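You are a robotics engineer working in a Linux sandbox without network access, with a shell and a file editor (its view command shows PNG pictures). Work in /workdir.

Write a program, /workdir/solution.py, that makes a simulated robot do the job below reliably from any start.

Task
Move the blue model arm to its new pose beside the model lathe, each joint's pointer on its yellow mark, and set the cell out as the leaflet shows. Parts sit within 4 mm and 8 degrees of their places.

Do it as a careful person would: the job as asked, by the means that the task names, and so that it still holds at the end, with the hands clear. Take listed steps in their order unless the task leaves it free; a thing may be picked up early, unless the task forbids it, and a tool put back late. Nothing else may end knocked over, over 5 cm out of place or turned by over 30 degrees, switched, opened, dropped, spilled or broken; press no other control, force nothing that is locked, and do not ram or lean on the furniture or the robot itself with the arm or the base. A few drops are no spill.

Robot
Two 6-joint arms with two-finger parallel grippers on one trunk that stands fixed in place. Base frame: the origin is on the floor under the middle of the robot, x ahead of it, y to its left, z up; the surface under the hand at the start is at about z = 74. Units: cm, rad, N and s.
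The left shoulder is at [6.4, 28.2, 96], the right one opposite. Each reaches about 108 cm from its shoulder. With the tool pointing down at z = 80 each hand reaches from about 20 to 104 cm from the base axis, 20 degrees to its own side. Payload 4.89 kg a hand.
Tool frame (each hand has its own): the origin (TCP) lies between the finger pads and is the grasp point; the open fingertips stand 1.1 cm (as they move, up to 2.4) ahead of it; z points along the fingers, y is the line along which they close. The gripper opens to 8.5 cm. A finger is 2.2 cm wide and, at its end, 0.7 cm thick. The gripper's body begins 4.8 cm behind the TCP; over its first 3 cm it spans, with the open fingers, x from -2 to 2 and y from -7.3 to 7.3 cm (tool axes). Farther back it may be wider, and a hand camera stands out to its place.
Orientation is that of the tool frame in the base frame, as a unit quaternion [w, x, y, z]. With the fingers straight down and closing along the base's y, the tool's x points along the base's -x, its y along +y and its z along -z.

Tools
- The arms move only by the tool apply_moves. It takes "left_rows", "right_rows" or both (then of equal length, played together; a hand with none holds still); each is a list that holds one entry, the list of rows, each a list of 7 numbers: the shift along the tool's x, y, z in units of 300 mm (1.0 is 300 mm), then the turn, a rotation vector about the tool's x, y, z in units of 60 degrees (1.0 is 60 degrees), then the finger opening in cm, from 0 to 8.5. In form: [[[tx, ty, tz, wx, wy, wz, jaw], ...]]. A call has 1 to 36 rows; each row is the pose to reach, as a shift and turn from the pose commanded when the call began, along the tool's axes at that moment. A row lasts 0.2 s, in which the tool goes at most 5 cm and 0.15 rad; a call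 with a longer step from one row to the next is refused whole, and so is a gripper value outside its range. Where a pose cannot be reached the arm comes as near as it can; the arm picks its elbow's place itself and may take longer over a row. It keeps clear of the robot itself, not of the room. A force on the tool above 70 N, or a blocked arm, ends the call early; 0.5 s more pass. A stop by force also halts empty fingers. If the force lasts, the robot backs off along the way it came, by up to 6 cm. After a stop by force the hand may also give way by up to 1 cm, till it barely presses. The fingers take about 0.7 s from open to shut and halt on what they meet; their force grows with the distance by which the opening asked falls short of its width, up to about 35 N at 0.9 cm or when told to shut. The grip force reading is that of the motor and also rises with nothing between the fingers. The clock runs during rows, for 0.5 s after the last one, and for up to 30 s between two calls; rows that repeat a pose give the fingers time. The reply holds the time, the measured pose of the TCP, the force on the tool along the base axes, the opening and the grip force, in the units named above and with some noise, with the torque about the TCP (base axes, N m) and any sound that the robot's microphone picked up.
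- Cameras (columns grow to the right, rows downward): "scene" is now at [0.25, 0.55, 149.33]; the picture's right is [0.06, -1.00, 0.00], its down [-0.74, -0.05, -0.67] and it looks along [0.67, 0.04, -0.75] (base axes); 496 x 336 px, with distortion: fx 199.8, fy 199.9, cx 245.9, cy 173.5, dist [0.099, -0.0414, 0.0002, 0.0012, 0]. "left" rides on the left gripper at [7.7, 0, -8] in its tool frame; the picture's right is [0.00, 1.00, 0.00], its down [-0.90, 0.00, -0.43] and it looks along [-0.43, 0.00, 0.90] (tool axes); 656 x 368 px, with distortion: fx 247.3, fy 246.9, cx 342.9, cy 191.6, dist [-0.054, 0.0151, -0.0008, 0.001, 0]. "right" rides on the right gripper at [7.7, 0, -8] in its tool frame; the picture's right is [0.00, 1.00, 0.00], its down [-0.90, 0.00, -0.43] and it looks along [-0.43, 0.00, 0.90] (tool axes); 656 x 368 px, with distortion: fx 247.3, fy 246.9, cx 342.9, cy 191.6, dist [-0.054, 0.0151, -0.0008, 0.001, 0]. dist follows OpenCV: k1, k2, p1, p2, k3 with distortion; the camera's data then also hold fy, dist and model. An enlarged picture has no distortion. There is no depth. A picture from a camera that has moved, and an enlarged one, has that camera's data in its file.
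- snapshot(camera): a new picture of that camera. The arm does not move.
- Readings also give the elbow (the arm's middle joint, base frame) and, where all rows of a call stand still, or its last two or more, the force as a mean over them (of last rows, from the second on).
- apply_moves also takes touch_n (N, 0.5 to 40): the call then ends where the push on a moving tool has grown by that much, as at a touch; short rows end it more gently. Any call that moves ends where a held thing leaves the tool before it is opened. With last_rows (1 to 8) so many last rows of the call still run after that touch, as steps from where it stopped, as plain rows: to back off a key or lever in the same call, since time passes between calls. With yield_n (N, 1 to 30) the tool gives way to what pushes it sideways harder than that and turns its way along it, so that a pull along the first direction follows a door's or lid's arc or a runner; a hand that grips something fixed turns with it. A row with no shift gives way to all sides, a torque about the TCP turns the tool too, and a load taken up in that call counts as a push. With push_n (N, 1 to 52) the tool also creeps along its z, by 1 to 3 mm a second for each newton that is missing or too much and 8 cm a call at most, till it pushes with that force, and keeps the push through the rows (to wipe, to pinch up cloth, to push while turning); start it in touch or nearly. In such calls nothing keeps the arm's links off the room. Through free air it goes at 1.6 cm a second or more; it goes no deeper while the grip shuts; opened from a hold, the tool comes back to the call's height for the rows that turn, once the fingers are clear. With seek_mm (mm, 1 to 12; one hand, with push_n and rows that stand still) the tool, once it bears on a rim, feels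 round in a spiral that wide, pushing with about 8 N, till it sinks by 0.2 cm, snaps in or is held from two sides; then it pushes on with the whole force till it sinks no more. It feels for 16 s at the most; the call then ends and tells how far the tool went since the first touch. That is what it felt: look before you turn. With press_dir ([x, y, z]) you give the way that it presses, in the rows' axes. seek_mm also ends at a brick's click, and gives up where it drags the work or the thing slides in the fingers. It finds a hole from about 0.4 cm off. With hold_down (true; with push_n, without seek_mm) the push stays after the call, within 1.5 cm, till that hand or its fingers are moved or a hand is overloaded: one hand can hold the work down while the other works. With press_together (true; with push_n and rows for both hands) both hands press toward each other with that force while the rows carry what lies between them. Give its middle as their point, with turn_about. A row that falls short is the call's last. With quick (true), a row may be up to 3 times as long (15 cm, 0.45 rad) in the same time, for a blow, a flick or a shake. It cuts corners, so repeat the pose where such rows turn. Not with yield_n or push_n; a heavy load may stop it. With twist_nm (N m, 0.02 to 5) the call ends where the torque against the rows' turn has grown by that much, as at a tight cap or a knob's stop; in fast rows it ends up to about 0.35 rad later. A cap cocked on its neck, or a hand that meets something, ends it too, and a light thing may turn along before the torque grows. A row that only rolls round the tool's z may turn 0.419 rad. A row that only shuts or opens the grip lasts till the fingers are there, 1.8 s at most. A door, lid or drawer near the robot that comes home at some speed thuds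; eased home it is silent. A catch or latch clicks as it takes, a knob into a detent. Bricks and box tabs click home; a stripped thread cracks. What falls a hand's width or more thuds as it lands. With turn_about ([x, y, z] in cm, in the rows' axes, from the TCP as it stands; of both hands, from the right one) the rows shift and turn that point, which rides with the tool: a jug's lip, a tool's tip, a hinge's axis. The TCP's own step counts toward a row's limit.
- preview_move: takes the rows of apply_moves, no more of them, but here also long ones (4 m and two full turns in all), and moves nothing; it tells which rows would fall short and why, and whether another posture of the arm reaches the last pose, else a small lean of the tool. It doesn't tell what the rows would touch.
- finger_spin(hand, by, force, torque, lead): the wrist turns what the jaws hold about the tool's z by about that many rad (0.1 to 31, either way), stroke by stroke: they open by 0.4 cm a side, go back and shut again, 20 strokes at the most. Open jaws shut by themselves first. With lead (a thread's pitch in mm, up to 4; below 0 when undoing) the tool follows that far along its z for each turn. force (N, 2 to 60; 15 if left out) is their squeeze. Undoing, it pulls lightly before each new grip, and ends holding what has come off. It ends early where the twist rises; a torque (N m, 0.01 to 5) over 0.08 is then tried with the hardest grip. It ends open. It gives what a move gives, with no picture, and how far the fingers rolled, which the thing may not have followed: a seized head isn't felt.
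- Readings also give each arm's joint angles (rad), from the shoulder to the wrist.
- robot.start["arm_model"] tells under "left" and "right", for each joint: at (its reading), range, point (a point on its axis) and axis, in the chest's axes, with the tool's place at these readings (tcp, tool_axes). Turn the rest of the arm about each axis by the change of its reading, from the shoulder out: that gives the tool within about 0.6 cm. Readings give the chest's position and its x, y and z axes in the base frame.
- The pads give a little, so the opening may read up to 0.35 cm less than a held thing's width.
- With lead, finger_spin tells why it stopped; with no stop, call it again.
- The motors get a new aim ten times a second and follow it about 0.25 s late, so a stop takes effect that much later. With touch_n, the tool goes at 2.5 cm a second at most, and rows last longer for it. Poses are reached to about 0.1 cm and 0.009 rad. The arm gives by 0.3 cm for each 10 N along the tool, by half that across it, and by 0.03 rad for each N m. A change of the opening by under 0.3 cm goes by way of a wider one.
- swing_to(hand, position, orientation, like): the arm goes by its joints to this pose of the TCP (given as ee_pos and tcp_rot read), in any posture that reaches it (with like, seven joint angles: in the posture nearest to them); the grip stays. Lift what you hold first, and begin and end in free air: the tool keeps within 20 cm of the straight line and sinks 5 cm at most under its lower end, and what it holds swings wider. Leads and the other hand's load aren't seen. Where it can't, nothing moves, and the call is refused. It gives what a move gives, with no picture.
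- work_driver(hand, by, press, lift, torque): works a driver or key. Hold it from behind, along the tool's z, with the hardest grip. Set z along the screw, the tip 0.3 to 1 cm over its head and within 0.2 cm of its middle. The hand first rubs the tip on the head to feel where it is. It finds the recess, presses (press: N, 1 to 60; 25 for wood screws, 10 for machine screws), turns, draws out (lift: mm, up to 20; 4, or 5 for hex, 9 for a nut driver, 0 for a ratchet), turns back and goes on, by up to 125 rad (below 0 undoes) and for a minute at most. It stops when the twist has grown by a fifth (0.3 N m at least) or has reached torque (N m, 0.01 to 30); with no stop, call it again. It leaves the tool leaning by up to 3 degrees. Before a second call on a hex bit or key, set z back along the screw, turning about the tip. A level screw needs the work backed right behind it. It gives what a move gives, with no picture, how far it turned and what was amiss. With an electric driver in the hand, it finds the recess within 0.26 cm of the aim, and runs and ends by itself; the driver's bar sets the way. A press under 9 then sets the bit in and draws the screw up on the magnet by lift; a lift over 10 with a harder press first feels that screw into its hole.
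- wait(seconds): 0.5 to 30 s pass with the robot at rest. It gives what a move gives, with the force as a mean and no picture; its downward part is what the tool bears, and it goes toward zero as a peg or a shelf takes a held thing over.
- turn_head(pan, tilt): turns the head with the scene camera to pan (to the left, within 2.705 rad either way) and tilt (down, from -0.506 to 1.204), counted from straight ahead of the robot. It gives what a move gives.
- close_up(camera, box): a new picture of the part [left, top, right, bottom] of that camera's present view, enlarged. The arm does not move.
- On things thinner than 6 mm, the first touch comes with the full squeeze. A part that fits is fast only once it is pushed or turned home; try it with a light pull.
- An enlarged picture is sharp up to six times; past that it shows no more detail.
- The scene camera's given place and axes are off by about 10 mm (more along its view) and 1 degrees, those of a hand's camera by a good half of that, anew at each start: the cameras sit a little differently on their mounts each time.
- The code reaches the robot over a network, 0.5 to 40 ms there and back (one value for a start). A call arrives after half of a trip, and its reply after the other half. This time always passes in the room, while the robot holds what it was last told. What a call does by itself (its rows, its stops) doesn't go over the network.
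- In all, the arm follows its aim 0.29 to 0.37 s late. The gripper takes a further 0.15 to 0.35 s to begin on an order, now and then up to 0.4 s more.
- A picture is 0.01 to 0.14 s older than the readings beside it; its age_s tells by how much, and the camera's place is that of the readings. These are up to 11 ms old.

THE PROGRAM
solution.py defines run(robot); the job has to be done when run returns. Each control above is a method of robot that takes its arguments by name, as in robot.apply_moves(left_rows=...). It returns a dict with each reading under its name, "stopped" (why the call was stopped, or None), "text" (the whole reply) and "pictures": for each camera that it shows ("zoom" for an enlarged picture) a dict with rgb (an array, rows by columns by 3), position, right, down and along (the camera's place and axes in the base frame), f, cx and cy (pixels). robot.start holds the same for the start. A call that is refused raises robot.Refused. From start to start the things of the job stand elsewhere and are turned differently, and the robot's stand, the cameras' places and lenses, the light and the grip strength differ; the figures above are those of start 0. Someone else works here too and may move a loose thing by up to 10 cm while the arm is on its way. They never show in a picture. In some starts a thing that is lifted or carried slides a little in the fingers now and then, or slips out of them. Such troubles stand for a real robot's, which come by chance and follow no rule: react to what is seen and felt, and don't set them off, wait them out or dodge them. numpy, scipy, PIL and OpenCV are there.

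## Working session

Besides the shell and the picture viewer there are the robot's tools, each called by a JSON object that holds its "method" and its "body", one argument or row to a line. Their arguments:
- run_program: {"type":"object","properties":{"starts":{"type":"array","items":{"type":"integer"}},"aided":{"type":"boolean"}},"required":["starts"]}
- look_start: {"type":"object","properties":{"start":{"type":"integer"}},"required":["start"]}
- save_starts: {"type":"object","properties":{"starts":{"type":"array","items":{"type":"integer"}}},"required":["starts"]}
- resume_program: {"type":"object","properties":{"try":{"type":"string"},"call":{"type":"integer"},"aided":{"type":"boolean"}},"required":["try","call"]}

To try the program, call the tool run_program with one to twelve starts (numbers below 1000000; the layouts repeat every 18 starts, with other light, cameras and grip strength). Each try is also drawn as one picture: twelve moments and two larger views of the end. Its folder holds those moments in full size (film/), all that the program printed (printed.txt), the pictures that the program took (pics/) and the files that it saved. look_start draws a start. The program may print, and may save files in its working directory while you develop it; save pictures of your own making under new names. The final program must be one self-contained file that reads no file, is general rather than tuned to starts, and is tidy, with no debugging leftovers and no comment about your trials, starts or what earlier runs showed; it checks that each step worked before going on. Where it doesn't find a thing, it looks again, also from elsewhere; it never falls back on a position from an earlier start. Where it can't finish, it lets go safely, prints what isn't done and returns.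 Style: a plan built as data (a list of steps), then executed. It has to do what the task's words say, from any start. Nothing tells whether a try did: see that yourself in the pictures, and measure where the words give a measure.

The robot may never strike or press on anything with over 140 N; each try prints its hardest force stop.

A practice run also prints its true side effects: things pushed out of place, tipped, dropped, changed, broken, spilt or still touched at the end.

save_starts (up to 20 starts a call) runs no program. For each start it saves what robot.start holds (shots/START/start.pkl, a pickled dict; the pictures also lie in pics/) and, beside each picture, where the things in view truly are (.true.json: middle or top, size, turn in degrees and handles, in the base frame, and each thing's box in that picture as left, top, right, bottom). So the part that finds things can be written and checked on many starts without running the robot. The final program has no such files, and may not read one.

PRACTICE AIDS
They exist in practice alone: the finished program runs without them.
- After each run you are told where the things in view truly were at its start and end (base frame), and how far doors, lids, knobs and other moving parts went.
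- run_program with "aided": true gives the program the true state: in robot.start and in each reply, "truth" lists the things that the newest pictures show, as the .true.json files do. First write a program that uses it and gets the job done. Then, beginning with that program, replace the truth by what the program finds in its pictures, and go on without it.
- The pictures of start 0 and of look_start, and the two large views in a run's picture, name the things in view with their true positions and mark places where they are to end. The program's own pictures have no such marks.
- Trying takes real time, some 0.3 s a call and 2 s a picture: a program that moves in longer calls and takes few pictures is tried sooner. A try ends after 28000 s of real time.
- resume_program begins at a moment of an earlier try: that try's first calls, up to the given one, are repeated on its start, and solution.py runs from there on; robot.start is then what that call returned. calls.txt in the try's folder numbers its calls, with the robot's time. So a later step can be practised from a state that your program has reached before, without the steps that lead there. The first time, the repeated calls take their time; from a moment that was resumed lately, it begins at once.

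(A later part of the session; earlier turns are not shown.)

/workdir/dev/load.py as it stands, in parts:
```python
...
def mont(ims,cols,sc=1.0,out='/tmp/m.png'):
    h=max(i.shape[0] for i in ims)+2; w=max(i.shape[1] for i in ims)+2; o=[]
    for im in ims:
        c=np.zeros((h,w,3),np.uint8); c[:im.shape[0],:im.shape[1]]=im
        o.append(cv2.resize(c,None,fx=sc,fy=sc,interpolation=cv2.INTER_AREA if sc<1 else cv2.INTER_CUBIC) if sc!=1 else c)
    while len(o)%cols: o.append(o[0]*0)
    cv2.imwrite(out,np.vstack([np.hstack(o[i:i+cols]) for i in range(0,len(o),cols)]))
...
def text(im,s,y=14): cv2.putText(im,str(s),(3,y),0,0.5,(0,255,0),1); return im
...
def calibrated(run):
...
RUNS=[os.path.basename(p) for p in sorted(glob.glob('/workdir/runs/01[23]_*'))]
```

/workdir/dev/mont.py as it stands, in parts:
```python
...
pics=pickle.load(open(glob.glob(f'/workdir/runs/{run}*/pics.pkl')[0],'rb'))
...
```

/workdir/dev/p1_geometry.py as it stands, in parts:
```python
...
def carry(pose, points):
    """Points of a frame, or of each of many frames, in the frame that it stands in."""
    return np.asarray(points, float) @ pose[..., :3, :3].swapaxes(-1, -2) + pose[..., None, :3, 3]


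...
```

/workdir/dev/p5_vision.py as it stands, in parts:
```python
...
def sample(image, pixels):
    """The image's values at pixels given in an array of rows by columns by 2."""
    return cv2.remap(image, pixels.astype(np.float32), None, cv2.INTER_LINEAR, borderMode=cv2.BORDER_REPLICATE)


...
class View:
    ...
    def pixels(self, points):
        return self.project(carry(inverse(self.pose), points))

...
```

```bash
cd /workdir; cat dev/p5_vision.py dev/p7_cell.py
```

```text
# ---------------------------------------------------------------- pictures

def pose_of_picture(picture):
    pose = shift(*picture["position"])
    axes = np.column_stack([picture["right"], picture["down"], picture["along"]])
    pose[:3, :3] = Rotation.from_matrix(axes).as_matrix()
    return pose


def sample(image, pixels):
    """The image's values at pixels given in an array of rows by columns by 2."""
    return cv2.remap(image, pixels.astype(np.float32), None, cv2.INTER_LINEAR, borderMode=cv2.BORDER_REPLICATE)


class Camera:
    """A camera, with what is learnt of it: how it truly sits on its mount, and how it sees the board's grey."""

    def __init__(self, link, name, hand=None):
        picture = link.robot.start["pictures"][name]
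        self.link, self.name, self.hand = link, name, hand
        self.focal, self.centre = picture["f"], np.array([picture["cx"], picture["cy"]])
        self.size = np.array(picture["rgb"].shape[1::-1])
        self.seat = (inverse(hand.pose) if hand else np.eye(4)) @ pose_of_picture(picture)
        self.mount = np.eye(4)
        self.white = np.zeros(3)

    @property
    def pose(self):
        return (self.hand.pose if self.hand else np.eye(4)) @ self.seat @ self.mount

    def viewpoint(self, target, azimuth, elevation, distance):
        """The tool pose from which the camera sees the target clear of the fingers."""
        sight = shift(*target) @ turn("z", azimuth + 90) @ turn("x", 90 + elevation) @ shift(z=-distance)
        return sight @ turn("x", -10) @ inverse(self.seat @ self.mount)

    def shoot(self, points, balls):
        """An enlarged picture of the points, or None if they are out of view."""
        seen = carry(inverse(self.pose), points)
        pixels = self.focal * seen[:, :2] / np.maximum(seen[:, 2:], 1) + self.centre
        low, high = pixels.min(0).clip(0, self.size), pixels.max(0).clip(0, self.size)
        if (high - low).min() < 4:
            return None
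        half = np.clip(0.52 * (high - low), self.size[1] / 10, self.size / 2)
        middle = np.clip((low + high) / 2, half, self.size - half)
        frame = np.round(np.r_[middle - half, middle + half]).astype(int).tolist()
        return View(self, self.link.call("close_up", camera=self.name, box=frame)["pictures"]["zoom"], balls)


class View:
    """A picture without distortion, and the balls that enclosed the robot when it was taken."""

    def __init__(self, camera, picture, balls):
        self.camera, self.balls = camera, balls
        self.given = pose_of_picture(picture)
        self.focal, self.centre = picture["f"], np.array([picture["cx"], picture["cy"]])
        self.size = np.array(picture["rgb"].shape[1::-1])
        self.tone = cv2.GaussianBlur(np.log(picture["rgb"].astype(np.float32) + 20), (0, 0), 0.6)

    @property
    def pose(self):
        return self.given @ self.camera.mount

    @property
    def eye(self):
        return self.pose[:3, 3]

    def project(self, seen):
        """The pixels of points given in the camera's frame."""
        return self.focal * seen[..., :2] / np.maximum(seen[..., 2:], 1e-3) + self.centre

    def pixels(self, points):
        return self.project(carry(inverse(self.pose), points))

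    def shows(self, points, others=()):
        """Which of the points are in the picture, with neither the robot nor other things before them."""
        pixels = self.pixels(points)
        shown = ((pixels > 3) & (pixels < self.size - 4)).all(-1)
        middles, radii = self.balls[0] - self.eye, self.balls[1]
        outside = norm(middles) > radii + 1
        middles, radii, rays = middles[outside], radii[outside], points - self.eye
        along, length = rays @ middles.T, dot(rays, rays)[:, None]
        nearest = (along / length).clip(0, 1)
        shown &= (dot(middles, middles) - 2 * nearest * along + nearest ** 2 * length > radii ** 2).all(1)
        for other in others:
            middle = other.body.middle - self.eye
            near = shown & (dot(middle, middle) - (rays @ middle) ** 2 / length[:, 0] < other.body.radius ** 2)
            if near.any():
                shown[near] = ~other.body.hides(self.eye, points[near], 0.15)
        return shown

    def crossings(self, pixels, across, scale, reach, ink):
        """Where edges, or inked lines, cross each pixel's normal: three offsets in cm, and their strengths."""
        pitch = max(0.6 / np.median(scale), reach / 14)
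        steps = int(np.ceil(reach / pitch)) + 3
        offsets = np.arange(-steps, steps + 1) * pitch
        line = pixels[:, None] + across[:, None] * np.outer(scale, offsets)[..., None]
        beside = (across[:, ::-1] * [-1, 1] * np.maximum(1.0, 0.05 * scale)[:, None])[:, None]
        profile = sum(sample(self.tone, line + k * beside) for k in range(-2, 3)) / 5
        if ink:
            grey, gap = profile.mean(2), min(max(2, round(0.1 / pitch)), steps - 2)
            rises = np.array([np.roll(grey, gap, 1), np.roll(grey, -gap, 1)]) - grey
            response = np.where(rises.min(0) > 0.01, rises.mean(0), 0)
        else:
            gap = 2
            response = norm(sum(np.roll(profile, k, 1) / k for k in (-2, -1, 1, 2))) / 2.6
        before, after = np.roll(response, 1, 1), np.roll(response, -1, 1)
        peak = (response > before) & (response >= after) & (response > 0.025)
        peak[:, :gap + 1] = peak[:, -gap - 1:] = False
        exact = offsets + pitch * (after - before) / np.maximum(2 * (2 * response - before - after), 1e-6)
        best = np.argsort(-response * peak, 1)[:, :3]
        strength = np.take_along_axis(response * peak, best, 1)
        return np.take_along_axis(exact, best, 1), strength / (strength + (0.04 if ink else 0.1))


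# ---------------------------------------------------------------- fitting models to pictures

def printed_lines():
    """Points on the outlines printed on the board, and points a little further on."""
    lines = []
    for model in (PLINTH, STATION, DRILL, MAGAZINE, FENCE):
        for x, y in model.places:
            outline = box("dark", model.foot[0] + 0.155, model.foot[1] + 0.155, 1e-3, shift(x, y))
            lines.append(outline.edges(None, 0.3)[::2])
    angles = spread(0, 2 * np.pi, 0.1)[:, None] + [0, 0.003]
    lines.append(np.stack([np.cos(angles), np.sin(angles), 0 * angles], -1) * PARKED_RADIUS + [*PARKED, 0])
    return np.vstack(lines)


def visible_marks(thing, view, others, ink):
    """The marks that the view should show, in the frames of their links, and those links."""
    if ink:
        sets = [(printed_lines(), 0)]
    else:
        pitch = np.clip(thing.body.radius / 16, 0.25, 0.8)
        sets = [(solid.edges(carry(inverse(thing.links[solid.link]), [view.eye])[0], pitch), solid.link)
                for solid in thing.model.solids if solid.sharp]
    marks = np.vstack([pairs for pairs, _ in sets])
    links = np.concatenate([np.full(len(pairs), link) for pairs, link in sets])
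    points = carry(thing.links[links], marks)[:, 0]
    shown = view.shows(points, others) & ~thing.body.hides(view.eye, points, -0.03)
    return marks[shown], links[shown]


def fit(thing, views, others, slack, reaches, cameras=(), ink=False):
    """Move a thing till its edges lie on those in the views; also the mounts of the cameras named.

    slack tells how far off its shift (three numbers), its turn (three) and its joints (four) may be.
    The result is the thing and, for each view, the number of marks looked for and the number found.
    """
    slack = np.r_[slack, np.zeros(10 - len(slack)), np.tile([1.0] * 3 + [0.8] * 3, len(cameras))]
    free = np.flatnonzero(slack)
    mounts = [camera.mount for camera in cameras]

    def posed(x):
        for i, camera in enumerate(cameras):
            camera.mount = mounts[i] @ nudge(x[10 + 6 * i:])
        return replace(thing, pose=thing.pose @ nudge(x), angles=thing.angles + x[6:10])

    x = np.zeros(len(slack))
    for reach in reaches:
        trial = posed(x)
        sought = [visible_marks(trial, view, others, ink) for view in views]
        seen = []
        for step in [0, *np.eye(len(x))[free] * 1e-3]:
            links = posed(x + step).links
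            seen.append([carry((inverse(view.pose) @ links)[on], marks) for view, (marks, on) in zip(views, sought)])
        found = []
        for i, view in enumerate(views):
            pixels = np.array([view.project(state[i]) for state in seen])
            distance, way = norm(seen[0][i][:, 0]), pixels[0, :, 1] - pixels[0, :, 0]
            clear = norm(way) * distance > 0.0025 * view.focal
            if clear.any():
                pixels, distance, way = pixels[:, clear, 0], distance[clear], way[clear]
                across, scale = way[:, ::-1] * [-1, 1] / norm(way)[:, None], view.focal / distance
                found.append((dot(pixels[1:] - pixels[0], across).T / scale[:, None] / 1e-3,
                              *view.crossings(pixels[0], across, scale, reach, ink), distance, np.full(len(way), i)))
        if not found:
            return posed(x), np.zeros((len(views), 2))
        slopes, offsets, strengths, distance, owner = map(np.concatenate, zip(*found))
        step = np.zeros(len(free))
        for width in reach * np.geomspace(0.7, 0.2, 8):
            pull = strengths * np.exp(-0.5 * ((offsets - (slopes @ step)[:, None]) / width) ** 2)
            aim = dot(pull, offsets) / np.maximum(pull.sum(1), 1e-9)
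            weight = pull.sum(1).clip(max=1) / (0.06 + 0.003 * distance) ** 2
            step = np.linalg.solve(slopes.T * weight @ slopes + np.diag(slack[free] ** -2),
                                   slopes.T @ (weight * aim) - x[free] / slack[free] ** 2)
        x[free] += step
    miss = np.abs(offsets - (slopes @ step)[:, None])
    met = ((miss < 0.05 + 0.001 * distance[:, None]) & (strengths > 0.25)).any(1)
    return posed(x), np.array([[(owner == i).sum(), met[owner == i].sum()] for i in range(len(views))])


def support(counts):
    """The part of the marks looked for that was found; too few marks count as not found."""
    return counts[:, 1].sum() / max(counts[:, 0].sum(), 40)


def spot_board(view):
    """The board's rough pose: where a rectangle of its size is paler within than the brown table without."""
    rim = [([x, -15, 0], [0, 1, 0]) for x in spread(-20, 20, 3)]
    rim += [([22 * side, y, 0], [-side, 0, 0]) for side in (-1, 1) for y in spread(-14, 7, 3)]
    pairs = np.array([[np.add(point, np.multiply(inward, sign * depth)) for sign in (1, -1)]
                      for point, inward in rim for depth in (1, 2.5, 4)]).reshape(-1, 3)
    middles = grid(np.arange(45, 95), np.arange(-30, 31), [BOARD_HEIGHT])
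    pale = view.tone @ np.float32([-1, 0, 1.6])
    best = (-np.inf, None)
    for yaw in range(-126, -53, 3):
        values = sample(pale, view.pixels(middles[:, None] + carry(turn("z", yaw), pairs)))
        contrast = (values[:, ::2] - values[:, 1::2]).clip(-0.4, 0.4).mean(1)
        if contrast.max() > best[0]:
            best = (contrast.max(), shift(*middles[contrast.argmax()]) @ turn("z", yaw))
    return best[1]


# ---------------------------------------------------------------- the cell as it is known

ROOMY, TIGHT = 2.5, 0.6     # the clearance that is sought, and the least that will do


class Cell:
    """What is known of the table, and how to move and look about in it."""

    def __init__(self, robot):
        self.link = Link(robot)
        self.hands = [Hand(self.link, side) for side in SIDES]
        self.scene = Camera(self.link, "scene")
        self.cameras = {hand: Camera(self.link, hand.side, hand) for hand in self.hands}
        self.board = None
        self.ground, self.fixed, self.parts = [], [], {}

    def set_board(self, pose):
        self.board = pose
        self.ground = [Thing(model, pose) for model in (BOARD, TABLE)]
        self.fixed = [Thing(model, pose) for model in (LATHE, LEAFLET)]

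    def other(self, hand):
        return self.hands[1 - self.hands.index(hand)]

    def standing(self, *without):
        """Everything that stands up from the table, but for the parts named."""
        return self.fixed + [part for name, part in self.parts.items() if name not in without]

    def shoot(self, camera, points):
        balls = [np.concatenate(both) for both in zip(*[hand.balls() for hand in self.hands])]
        return camera.shoot(points, balls)

    # -- moving

    def clearance(self, hand, tools, opening, things, near=(), load=None, beside=None):
        """How far the arm and its load keep from everything at these tool poses, up to ROOMY.

        The ground and the things in near are well known, so the distance from them counts threefold.
        """
        if ease(hand.side, tools) < 4:
            return -np.inf
        middles, radii = arm_balls(hand.side, tools, opening)
        others, sizes = self.other(hand).balls() if beside is None else beside
        middles, radii = middles.reshape(-1, 3), np.tile(radii, len(tools))
        least = min([ROOMY] + [3 * thing.body.clearance(middles, radii, ROOMY / 3) for thing in (*self.ground, *near)])
        if load is not None:
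            middles = np.vstack([middles, carry(tools, load).reshape(-1, 3)])
            radii = np.r_[radii, np.zeros(len(tools) * len(load))]
        for thing in things:
            if least > 0:
                least = thing.body.clearance(middles, radii, least)
        if least > 0 and len(others):
            least = min(least, (cdist(middles, others) - sizes - radii[:, None]).min() - 1)
        return least

    def route(self, hand, start, goal, opening, things, near=(), load=None, beside=None):
        """The lowest and shortest clear way between two tool poses, as the poses at its corners; or None."""
        def clearance(tools):
            return self.clearance(hand, tools, opening, things, near, load, beside)

        def raised(pose, height):
            return shift(z=max(0, height - pose[2, 3])) @ pose

        def leg(one, other):
            key = (one.tobytes(), other.tobytes())
            if key not in legs:
                legs[key] = clearance(stations(straight(hand.side, one, other)))
            return legs[key]

        wanted = min(clearance(start[None]), clearance(goal[None])) - 0.1
        legs, options = {}, []
        for height in min(start[2, 3], goal[2, 3]) + np.array([0, 2, 5, 8, 12, 16, 20, 25, 32]):
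            first, last = raised(start, height), raised(goal, height)
            middle = straight(hand.side, first, last)([0.5])[0]
            climb = (first[2, 3] - start[2, 3]) + (last[2, 3] - goal[2, 3])
            vias = [[]] + [[shift(x, y) @ middle] for x, y in grid(*[[-20, -12, -6, 0, 6, 12, 20]] * 2) if x or y]
            for via in vias:
                corners = [start, first, *via, last, goal]
                length = norm(np.diff([pose[:3, 3] for pose in corners], axis=0)).sum()
                options.append((length + (4 * climb if load is not None else 0) + 5 * len(via), corners))
        best = (min(TIGHT, wanted), None)
        for _, corners in sorted(options, key=lambda option: option[0]) if wanted > -1 else ():
            corners = [pose for pose, before in zip(corners, [None, *corners]) if not np.array_equal(pose, before)]
            least = ROOMY
            for one, other in zip(corners, corners[1:]):
                least = min(least, leg(one, other)) if least > best[0] else least
            if least > best[0]:
                best = (least, corners[1:])
            if least >= min(wanted, 0.8 * ROOMY):
                break
        return best[1]

    def travel(self, hand, goal):
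        """Take the empty hand to a pose; tell whether there was a way."""
        corners = self.route(hand, hand.aim, goal, hand.opening, self.standing())
        if corners:
            hand.go(*corners, pace=FREE)
        return corners is not None

    def rest_pose(self, hand):
        return shift(34, SIDES[hand.side] * 47, 110) @ tool_down(0)

    def park(self, hand):
        if apart(hand.aim, self.rest_pose(hand))[0] > 2 and not self.travel(hand, self.rest_pose(hand)):
            raise Trouble(f"the {hand.side} hand has no way back to rest")

    # -- looking

    def look(self, hand, points, azimuth, elevation, distance):
        """A picture of the points from about that side, or None if the hand cannot get there."""
        camera = self.cameras[hand]
        target = (points.min(0) + points.max(0)) / 2
        for steeper, farther in ((0, 0), (10, 0), (0, 6), (10, 6), (20, 6)):
            tool = camera.viewpoint(target, azimuth, min(elevation + steeper, 85), distance + farther)
            if self.clearance(hand, tool[None], hand.opening, self.standing()) >= ROOMY and self.travel(hand, tool):
                return self.shoot(camera, points)
        return None

    def patch(self, xs, ys, height=0.0):
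        """The corners of a piece of the table, given in the board's frame."""
        return carry(self.board, grid(xs, ys, [-1.2, height]))

    def survey(self):
        """Find the board, learn from it how the cameras sit, and take pictures of the whole table."""
        view = self.shoot(self.scene, grid([40, 100], [-45, 45], [BOARD_HEIGHT]))
        self.set_board(spot_board(view))
        board, _ = fit(self.ground[0], [view], self.fixed, [5, 5, 0, 0, 0, 5], [3, 1.5, 0.8])
        self.set_board(board.pose)
        self.parts = {"unseen": Thing(UNSEEN, self.board)}
        views = []
        for hand in self.hands:
            outward = SIDES[hand.side]
            self.park(self.other(hand))
            middle, side = self.patch([-22, 22], [-15, 9]), self.patch([-21 * outward, -55 * outward], [-18, 24], 5)
            sights = [(middle, 0, 52, 42), (middle, -90, 68, 40), (middle, -140, 78, 38), (side, -90, 70, 48),
                      (side, 0, 75, 50), (side, 90, 70, 48), (middle, 90, 68, 40)]
            views += [self.look(hand, points, heading(self.board) + 90 + outward * azimuth, elevation, distance)
                      for points, azimuth, elevation, distance in sights]
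        self.park(self.hands[-1])
        views += [self.shoot(self.scene, self.patch(xs, [-19, 22], 8)) for xs in ([-60, -15], [-24, 24], [15, 60])]
        self.parts = {}
        return [view for view in views if view]
```

```bash
cd /workdir; cat dev/tail.py dev/x3.py dev/load.py dev/zm.py build.sh
```

```text
# ================= dev harness (not part of the final program)
import pickle as _pickle, time as _time, traceback as _tb
_LOG = open("log.txt", "w"); _REC = open("rec.pkl", "wb"); _T0 = _time.time()
def log(*a): print(*a, file=_LOG, flush=True)
class _Spy:
    def __init__(s, robot):
        s._r = robot; s.start = robot.start; s.Refused = robot.Refused; s.n = 0; s.truth = {}
        _pickle.dump(("start", {}, dict(robot.start)), _REC)
    def __getattr__(s, name):
        f = getattr(s._r, name)
        def call(**kw):
            r = f(**kw); s.n += 1; _pickle.dump((name, kw, dict(r)), _REC); _REC.flush()
            return r
        return call
_run = run
def run(robot):
    np.set_printoptions(suppress=True, linewidth=220, precision=2)
    spy = _Spy(robot); globals()["SPY"] = spy
    try: _run(spy)
    except Exception:
        log(_tb.format_exc()); raise
    finally: log("real", round(_time.time() - _T0), "cpu", round(_time.process_time()))
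def run(robot):
    send=Hand.send
    def spy(self,poses,**o):
        r=send(self,poses,**o)
        log(self.side,len(poses),int(np.allclose(poses[-1],poses[-2])),poses[-1][:3,3],step_of(inverse(poses[-1])@self.pose),r,[l for l in self.link.readings['text'].split('\n') if not l.startswith(('left_','right_','clock','chest','head')) and 'allow a turn' not in l])
        return r
    Hand.send=spy
    cell=Cell(robot); views=cell.survey()
    log(len(views),cell.board[:3,3],heading(cell.board))
import glob,sys,os,pickle,json,time
for _f in sorted(glob.glob('/workdir/dev/p[0-9]_*.py')): exec(compile(open(_f).read(),_f,'exec'),globals())
np.set_printoptions(suppress=True,linewidth=220,precision=3)
def mont(ims,cols,sc=1.0,out='/tmp/m.png'):
    h=max(i.shape[0] for i in ims)+2; w=max(i.shape[1] for i in ims)+2; o=[]
    for im in ims:
        c=np.zeros((h,w,3),np.uint8); c[:im.shape[0],:im.shape[1]]=im
        o.append(cv2.resize(c,None,fx=sc,fy=sc,interpolation=cv2.INTER_AREA if sc<1 else cv2.INTER_CUBIC) if sc!=1 else c)
    while len(o)%cols: o.append(o[0]*0)
    cv2.imwrite(out,np.vstack([np.hstack(o[i:i+cols]) for i in range(0,len(o),cols)]))
def records(run):
    out=[]
    with open(glob.glob(f'/workdir/runs/{run}/rec.pkl')[0],'rb') as f:
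        while True:
            try: out.append(pickle.load(f))
            except EOFError: return out
def zooms(run): return [(i,k['camera'],r) for i,(n,k,r) in enumerate(records(run)) if n=='close_up']
def upright(p):
    im=p['rgb'][...,::-1].copy(); return im[::-1,::-1].copy() if p['down'][2]>0.05 else im
def text(im,s,y=14): cv2.putText(im,str(s),(3,y),0,0.5,(0,255,0),1); return im
class Fake:
    Refused=RuntimeError
    def __init__(s,start): s.start=start
def rebuild(run):
    """cell and views (with .n = call number, .truth) from a record"""
    rec=records(run); cell=Cell(Fake(rec[0][2])); cams={c.name:c for c in [cell.scene,*cell.cameras.values()]}; views=[]
    for i,(n,k,r) in enumerate(rec):
        cell.link.readings.update(r)
        if n=='close_up':
            v=View(cams[k['camera']],r['pictures']['zoom'],[np.concatenate(b) for b in zip(*[h.balls() for h in cell.hands])])
            v.n=i; v.truth=r.get('truth'); v.rgb=r['pictures']['zoom']['rgb']; v.tools={h.side:h.pose for h in cell.hands}; views.append(v)
    return cell,views
def draw(v,things,others=(),ink=False,S=1.0,col=(0,255,0)):
    im=cv2.resize(v.rgb[...,::-1],None,fx=S,fy=S,interpolation=cv2.INTER_CUBIC)
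    for t in things:
        m,l=visible_marks(t,v,[o for o in others if o is not t],ink)
        if len(m):
            for u in (v.pixels(carry(t.links[l],m)[:,0])+.5)*S-.5: im[int(round(u[1])),int(round(u[0]))]=col
    if v.given[2,1]>0.05: im=im[::-1,::-1].copy()
    return text(im,f'{getattr(v,"n","")} {v.camera.name}')
NAMES={'model plinth':PLINTH,'model station':STATION,'model drilling machine':DRILL,'model magazine':MAGAZINE,'model fence':FENCE,'blue model arm':ARM}
def truths(lists):
    seen={}; joints={}
    for L in lists:
        for t in L or []:
            if t['name'] in NAMES: seen[(t['name'],round(t['centre'][0]/3),round(t['centre'][1]/3)) if t['name']=='model fence' else t['name']]=t
            elif 'now' in t: joints[t['name']]=t['now']
    out=[]
    for t in seen.values():
        m=NAMES[t['name']]; T=shift(*t['centre'][:2],t['foot_top_z'][0])@turn('z',t['yaw'])
        if t['tilt']>3: T=shift(*t['centre'])@turn('y',-t['tilt'])@turn('z',t['yaw'])@shift(z=-t['size'][2]/2)
        out.append(Thing(m,T,np.array([joints.get('model '+k,d) for k,d in zip(('turret','upper arm','forearm','wrist'),(0,-30,60,15))]) if m is ARM else (0,0,0,0)))
    return out
def calibrated(run):
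    cell,views=rebuild(run); f=f'/tmp/cal_{run}.pkl'; cams=[cell.scene,*cell.cameras.values()]
    if not os.path.exists(f):
        cell.set_board(spot_board(views[0])); b,c=fit(cell.ground[0],views[:1],cell.fixed,[5,5,0,0,0,5],[3,1.5,.8]); cell.set_board(b.pose)
        b,c=fit(b,views[:18],cell.fixed,[5,5,0,0,0,3],[4,2.5,1.5,.8,.5],cams); cell.set_board(b.pose)
        b,c=fit(b,views[:18],cell.fixed,[5,5,0,0,0,3],[.5,.3,.2,.15],cams,True)
        pickle.dump((b.pose,[c.mount for c in cams]),open(f,'wb'))
    b,ms=pickle.load(open(f,'rb')); cell.set_board(b)
    for c,m in zip(cams,ms): c.mount=m
    return cell,views
RUNS=[os.path.basename(p) for p in sorted(glob.glob('/workdir/runs/01[23]_*'))]
exec(open('/workdir/dev/load.py').read())
run,cols,sc=sys.argv[1],int(sys.argv[2]),float(sys.argv[3]); z=zooms(run)
if len(sys.argv)>4: z=[x for x in z if int(sys.argv[4])<=x[0]<=int(sys.argv[5])]
mont([text(upright(r['pictures']['zoom']),f'{i} {c}') for i,c,r in z],cols,sc)
#!/bin/bash
# ./build.sh [extra dev files]  -> solution.py
cd /workdir; cat dev/p[0-9]_*.py "$@" > solution.py; python3 -m py_compile solution.py && wc -l solution.py
```

View /workdir/start0/pics/000_scene.png

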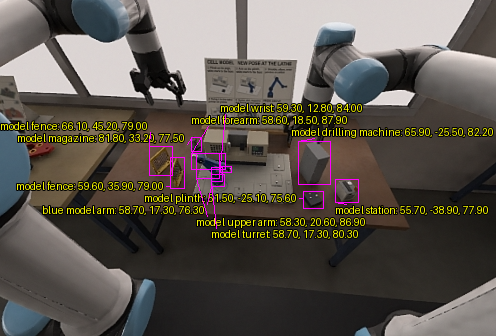

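```bash
cd /workdir; python3 dev/zm.py 013_start24 4 0.6; cat /tmp/t8.py /tmp/t9.py 2>/dev/null | head -60
```

```text
exec(open('/workdir/dev/load.py').read())
S=[]
for ri,run in enumerate(RUNS):
    cell,views=calibrated(run); T=truths([v.truth for v in views]); W={}
    BP=carry(cell.board,grid(spread(-21,21,1),spread(-14,2,1),[0]))
    for v in views[1:]:
        ok=v.shows(BP,cell.fixed+T)
        if ok.sum()>150: W.setdefault(v.camera.name,[]).append(np.median(sample(v.tone,v.pixels(BP[ok])[None])[0],0))
    if ri<3: print({k:np.array(w).round(2)[:,1].tolist() for k,w in W.items()})
    W={k:np.median(w,0) for k,w in W.items()}; print(run,len(T),{k:w.round(2).tolist() for k,w in W.items()})
    for v in views[1:]:
        px=grid(np.arange(4,v.size[0]-4,3),np.arange(4,v.size[1]-4,3)); rays=np.c_[(px-v.centre)/v.focal,np.ones(len(px))]*200; P=carry(v.pose,rays)
        things=T+cell.ground+cell.fixed; names=[(t.model.name,i,s.colour) for t in things for i,s in enumerate(t.model.solids)]
        E=np.vstack([t.body.entries(v.eye,P) for t in things]); k=E.argmin(0); d=E.min(0); hit=np.isfinite(d)
        Q=v.eye+(P-v.eye)*np.where(hit,d,1)[:,None]; ok=hit&v.shows(Q)
        L=carry(inverse(cell.board),Q); ok&=(np.abs(L[:,0])<58)&(L[:,1]>-19)&(L[:,1]<30)
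        tone=v.tone[px[:,1],px[:,0]]-W[v.camera.name]
        for j in np.unique(k[ok]):
            m=np.flatnonzero(ok&(k==j)); m=m[::max(1,len(m)//150)]; S.append((names[j],ri,v.camera.name,tone[m]))
pickle.dump(S,open('/tmp/col.pkl','wb'))
exec(open('/workdir/dev/load.py').read())
S=pickle.load(open('/tmp/col.pkl','rb'))
F=np.array([[1,0,-1],[.5,-1,.5],[1/3,1/3,1/3]]).T
keys=sorted({s[0] for s in S}); ims=[]
for k in keys:
    x=np.vstack([s[3] for s in S if s[0]==k])@F
    if len(x)>1500:
        print(k,len(x),*[np.percentile(x[:,i],[10,50,90]).round(2) for i in range(3)])
        h=np.histogram2d(x[:,2],x[:,0],bins=(100,130),range=((-2,1),(-1.3,1.5)))[0][::-1]; im=np.repeat((np.sqrt(h/h.max())*255).astype(np.uint8)[...,None],3,2); im[33]|=60; im[:,60]|=60
        im=cv2.resize(im,None,fx=1.7,fy=1.7); cv2.putText(im,f'{k[0]} {k[1]} {k[2]}',(2,12),0,.42,(0,255,0),1); ims.append(im)
mont(ims,7)
```

View /tmp/m.png

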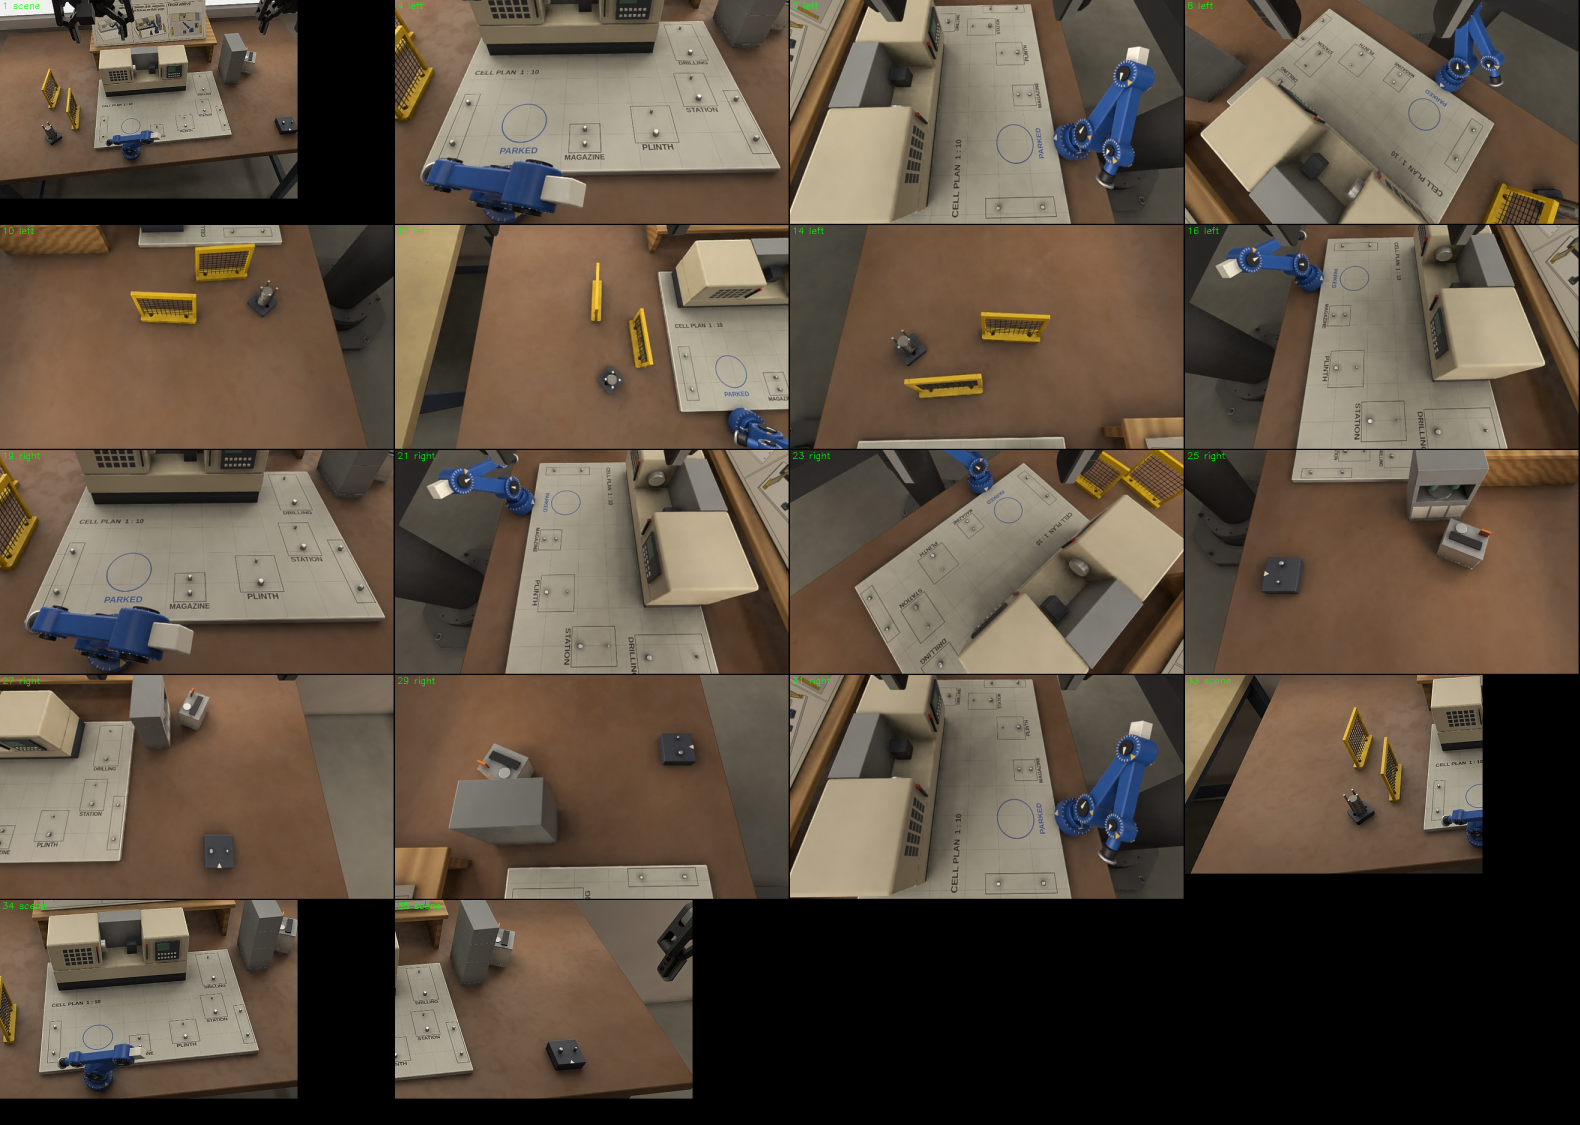

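```bash
cd /workdir; cat > /tmp/a1.py <<'E'
exec(open('/workdir/dev/load.py').read())
ims=[]
for run in RUNS[:12:2]:
    cell,views=calibrated(run)
    xs=np.arange(-70,70,.25); ys=np.arange(45,-28,-.25)
    P=carry(cell.board,np.stack(list(np.meshgrid(xs,ys))+[np.full((len(ys),len(xs)),-1.2)],-1).reshape(-1,3))
    acc=[]
    for v in views:
        px=v.pixels(P); ok=((px>0)&(px<v.size-1)).all(1)
        im=sample(v.rgb,px.reshape(len(ys),len(xs),2)).astype(float); im[~ok.reshape(len(ys),len(xs))]=np.nan; acc.append(im)
    im=np.nan_to_num(np.nanmedian(acc,0)).astype(np.uint8)[...,::-1].copy()
    for x in (-60,-50,50,60): im[:,int((x+70)*4)]=(0,255,0)
    for y in (-21,30,40): im[int((45-y)*4)]=(0,255,0)
    ims.append(text(im,run))
mont(ims,2,1.0)
E
python3 /tmp/a1.py 2>/dev/null; python3 -c "
import pickle;p=pickle.load(open('/workdir/runs/004_start0/pics.pkl','rb'));print(list(p) if isinstance(p,dict) else [x[0] for x in p])"
```

```text
Traceback (most recent call last):
  File "<string>", line 2, in <module>
    import pickle;p=pickle.load(open('/workdir/runs/004_start0/pics.pkl','rb'));print(list(p) if isinstance(p,dict) else [x[0] for x in p])
                                                                                                                          ~^^^
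KeyError: 0
```

View /tmp/m.png

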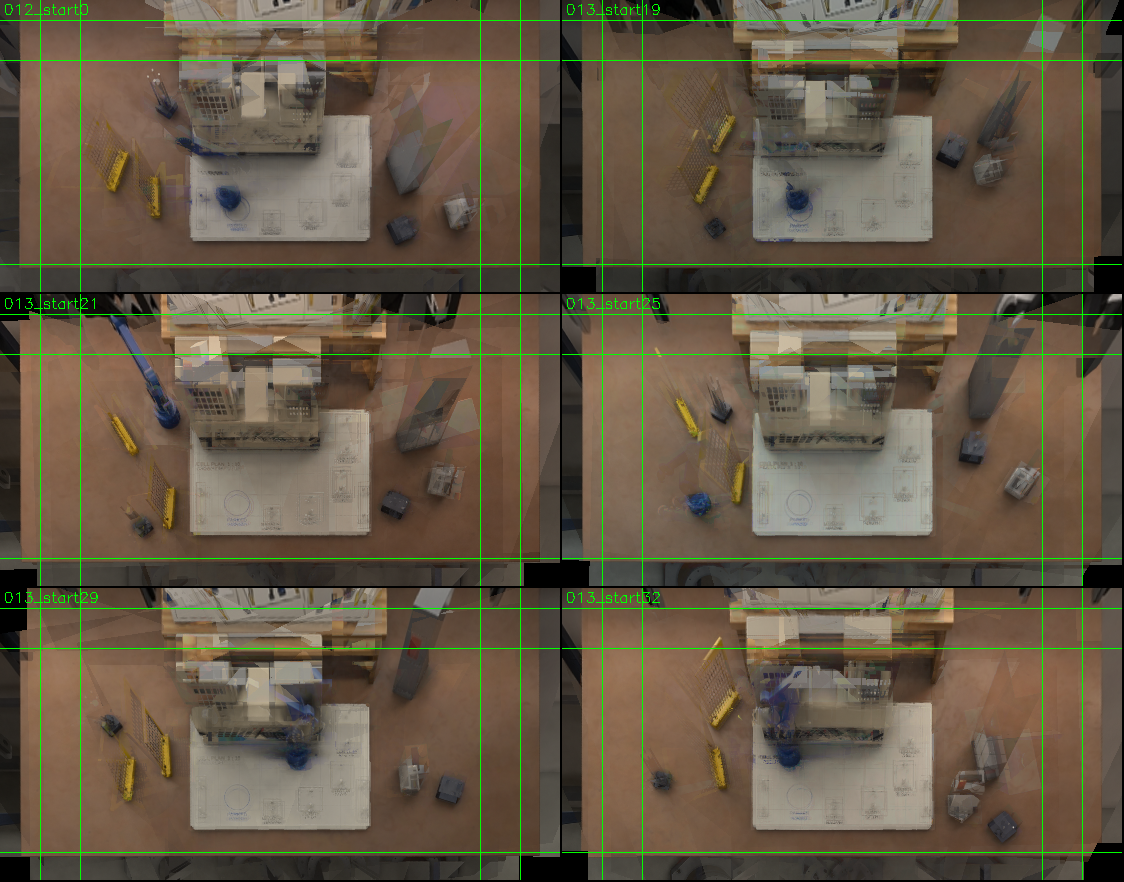

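```bash
cd /workdir; cat dev/mont.py; python3 -c "
import pickle;p=pickle.load(open('/workdir/runs/004_start0/pics.pkl','rb'));print([x.get('name') for x in p], p[0].keys())"
```

```text
import sys,pickle,numpy as np,cv2
# usage: mont.py run cols scale names...
run,cols,sc=sys.argv[1],int(sys.argv[2]),float(sys.argv[3]); names=sys.argv[4:]
import glob,fnmatch
pics=pickle.load(open(glob.glob(f'/workdir/runs/{run}*/pics.pkl')[0],'rb'))
ims=[]
for i,p in enumerate(pics):
    if names and not any(fnmatch.fnmatch(str(p['name']),n) or n==str(i) for n in names): continue
    im=cv2.cvtColor(p['rgb'],cv2.COLOR_RGB2BGR)
    if p['down'][2]>0.05: im=im[::-1,::-1]
    c=np.zeros((372,660,3),np.uint8); im=im[:372,:660]; c[:im.shape[0],:im.shape[1]]=im
    c=cv2.resize(c,None,fx=sc,fy=sc,interpolation=cv2.INTER_AREA if sc<1 else cv2.INTER_CUBIC)
    cv2.putText(c,f'{i} {p["name"]}',(3,14),0,0.45,(0,255,0),1); ims.append(c)
while len(ims)%cols: ims.append(np.zeros_like(ims[0]))
cv2.imwrite('/tmp/m.png',np.vstack([np.hstack(ims[i:i+cols]) for i in range(0,len(ims),cols)]))
['arm_front_full', 'arm_front', 'arm_front_base', 'arm_front_elbow', 'arm_front_wrist', 'arm_front60_full', 'arm_front60', 'arm_front60_base', 'arm_top_full', 'arm_top', 'arm_rear_full', 'arm_rear', 'arm_rear_base', 'arm_back_full', 'arm_back', 'arm_back_base', 'arm_x_full', 'arm_x', 'arm_nose_full', 'arm_nose', 'arm_nose_base', 'fence_side', 'fence_end', 'fence_top', 'fence_x', 'mag_a', 'mag_top', 'mag_b', 'mag_c', 'drill26_full', 'drill26', 'stat26', 'plinth26', 'drill116_full', 'drill116', 'stat116', 'plinth116', 'drill-64_full', 'drill-64', 'stat-64', 'plinth-64', 'drill-154_full', 'drill-154', 'stat-154', 'plinth-154', 'plinth_top', 'stat_top', 'drill_top', 'board0_80_full', 'board0_80', 'pegs0_80', 'board90_64_full',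 'board90_64', 'pegs90_64', 'board-90_64_full', 'board-90_64', 'pegs-90_64', 'board0_45_full', 'board0_45', 'pegs0_45'] dict_keys(['position', 'right', 'down', 'along', 'f', 'cx', 'cy', 'fy', 'dist', 'model', 'age_s', 'rgb', 'name', 'hand', 'truth', 'tool'])
```

```bash
cd /workdir; python3 dev/mont.py 004 4 0.55 mag_a mag_top mag_b mag_c stat26 stat-154 plinth26 plinth_top drill116 drill-154 fence_side pegs0_45 arm_front arm_front_base arm_front60_base arm_front_wrist
```

```text
(no output)
```

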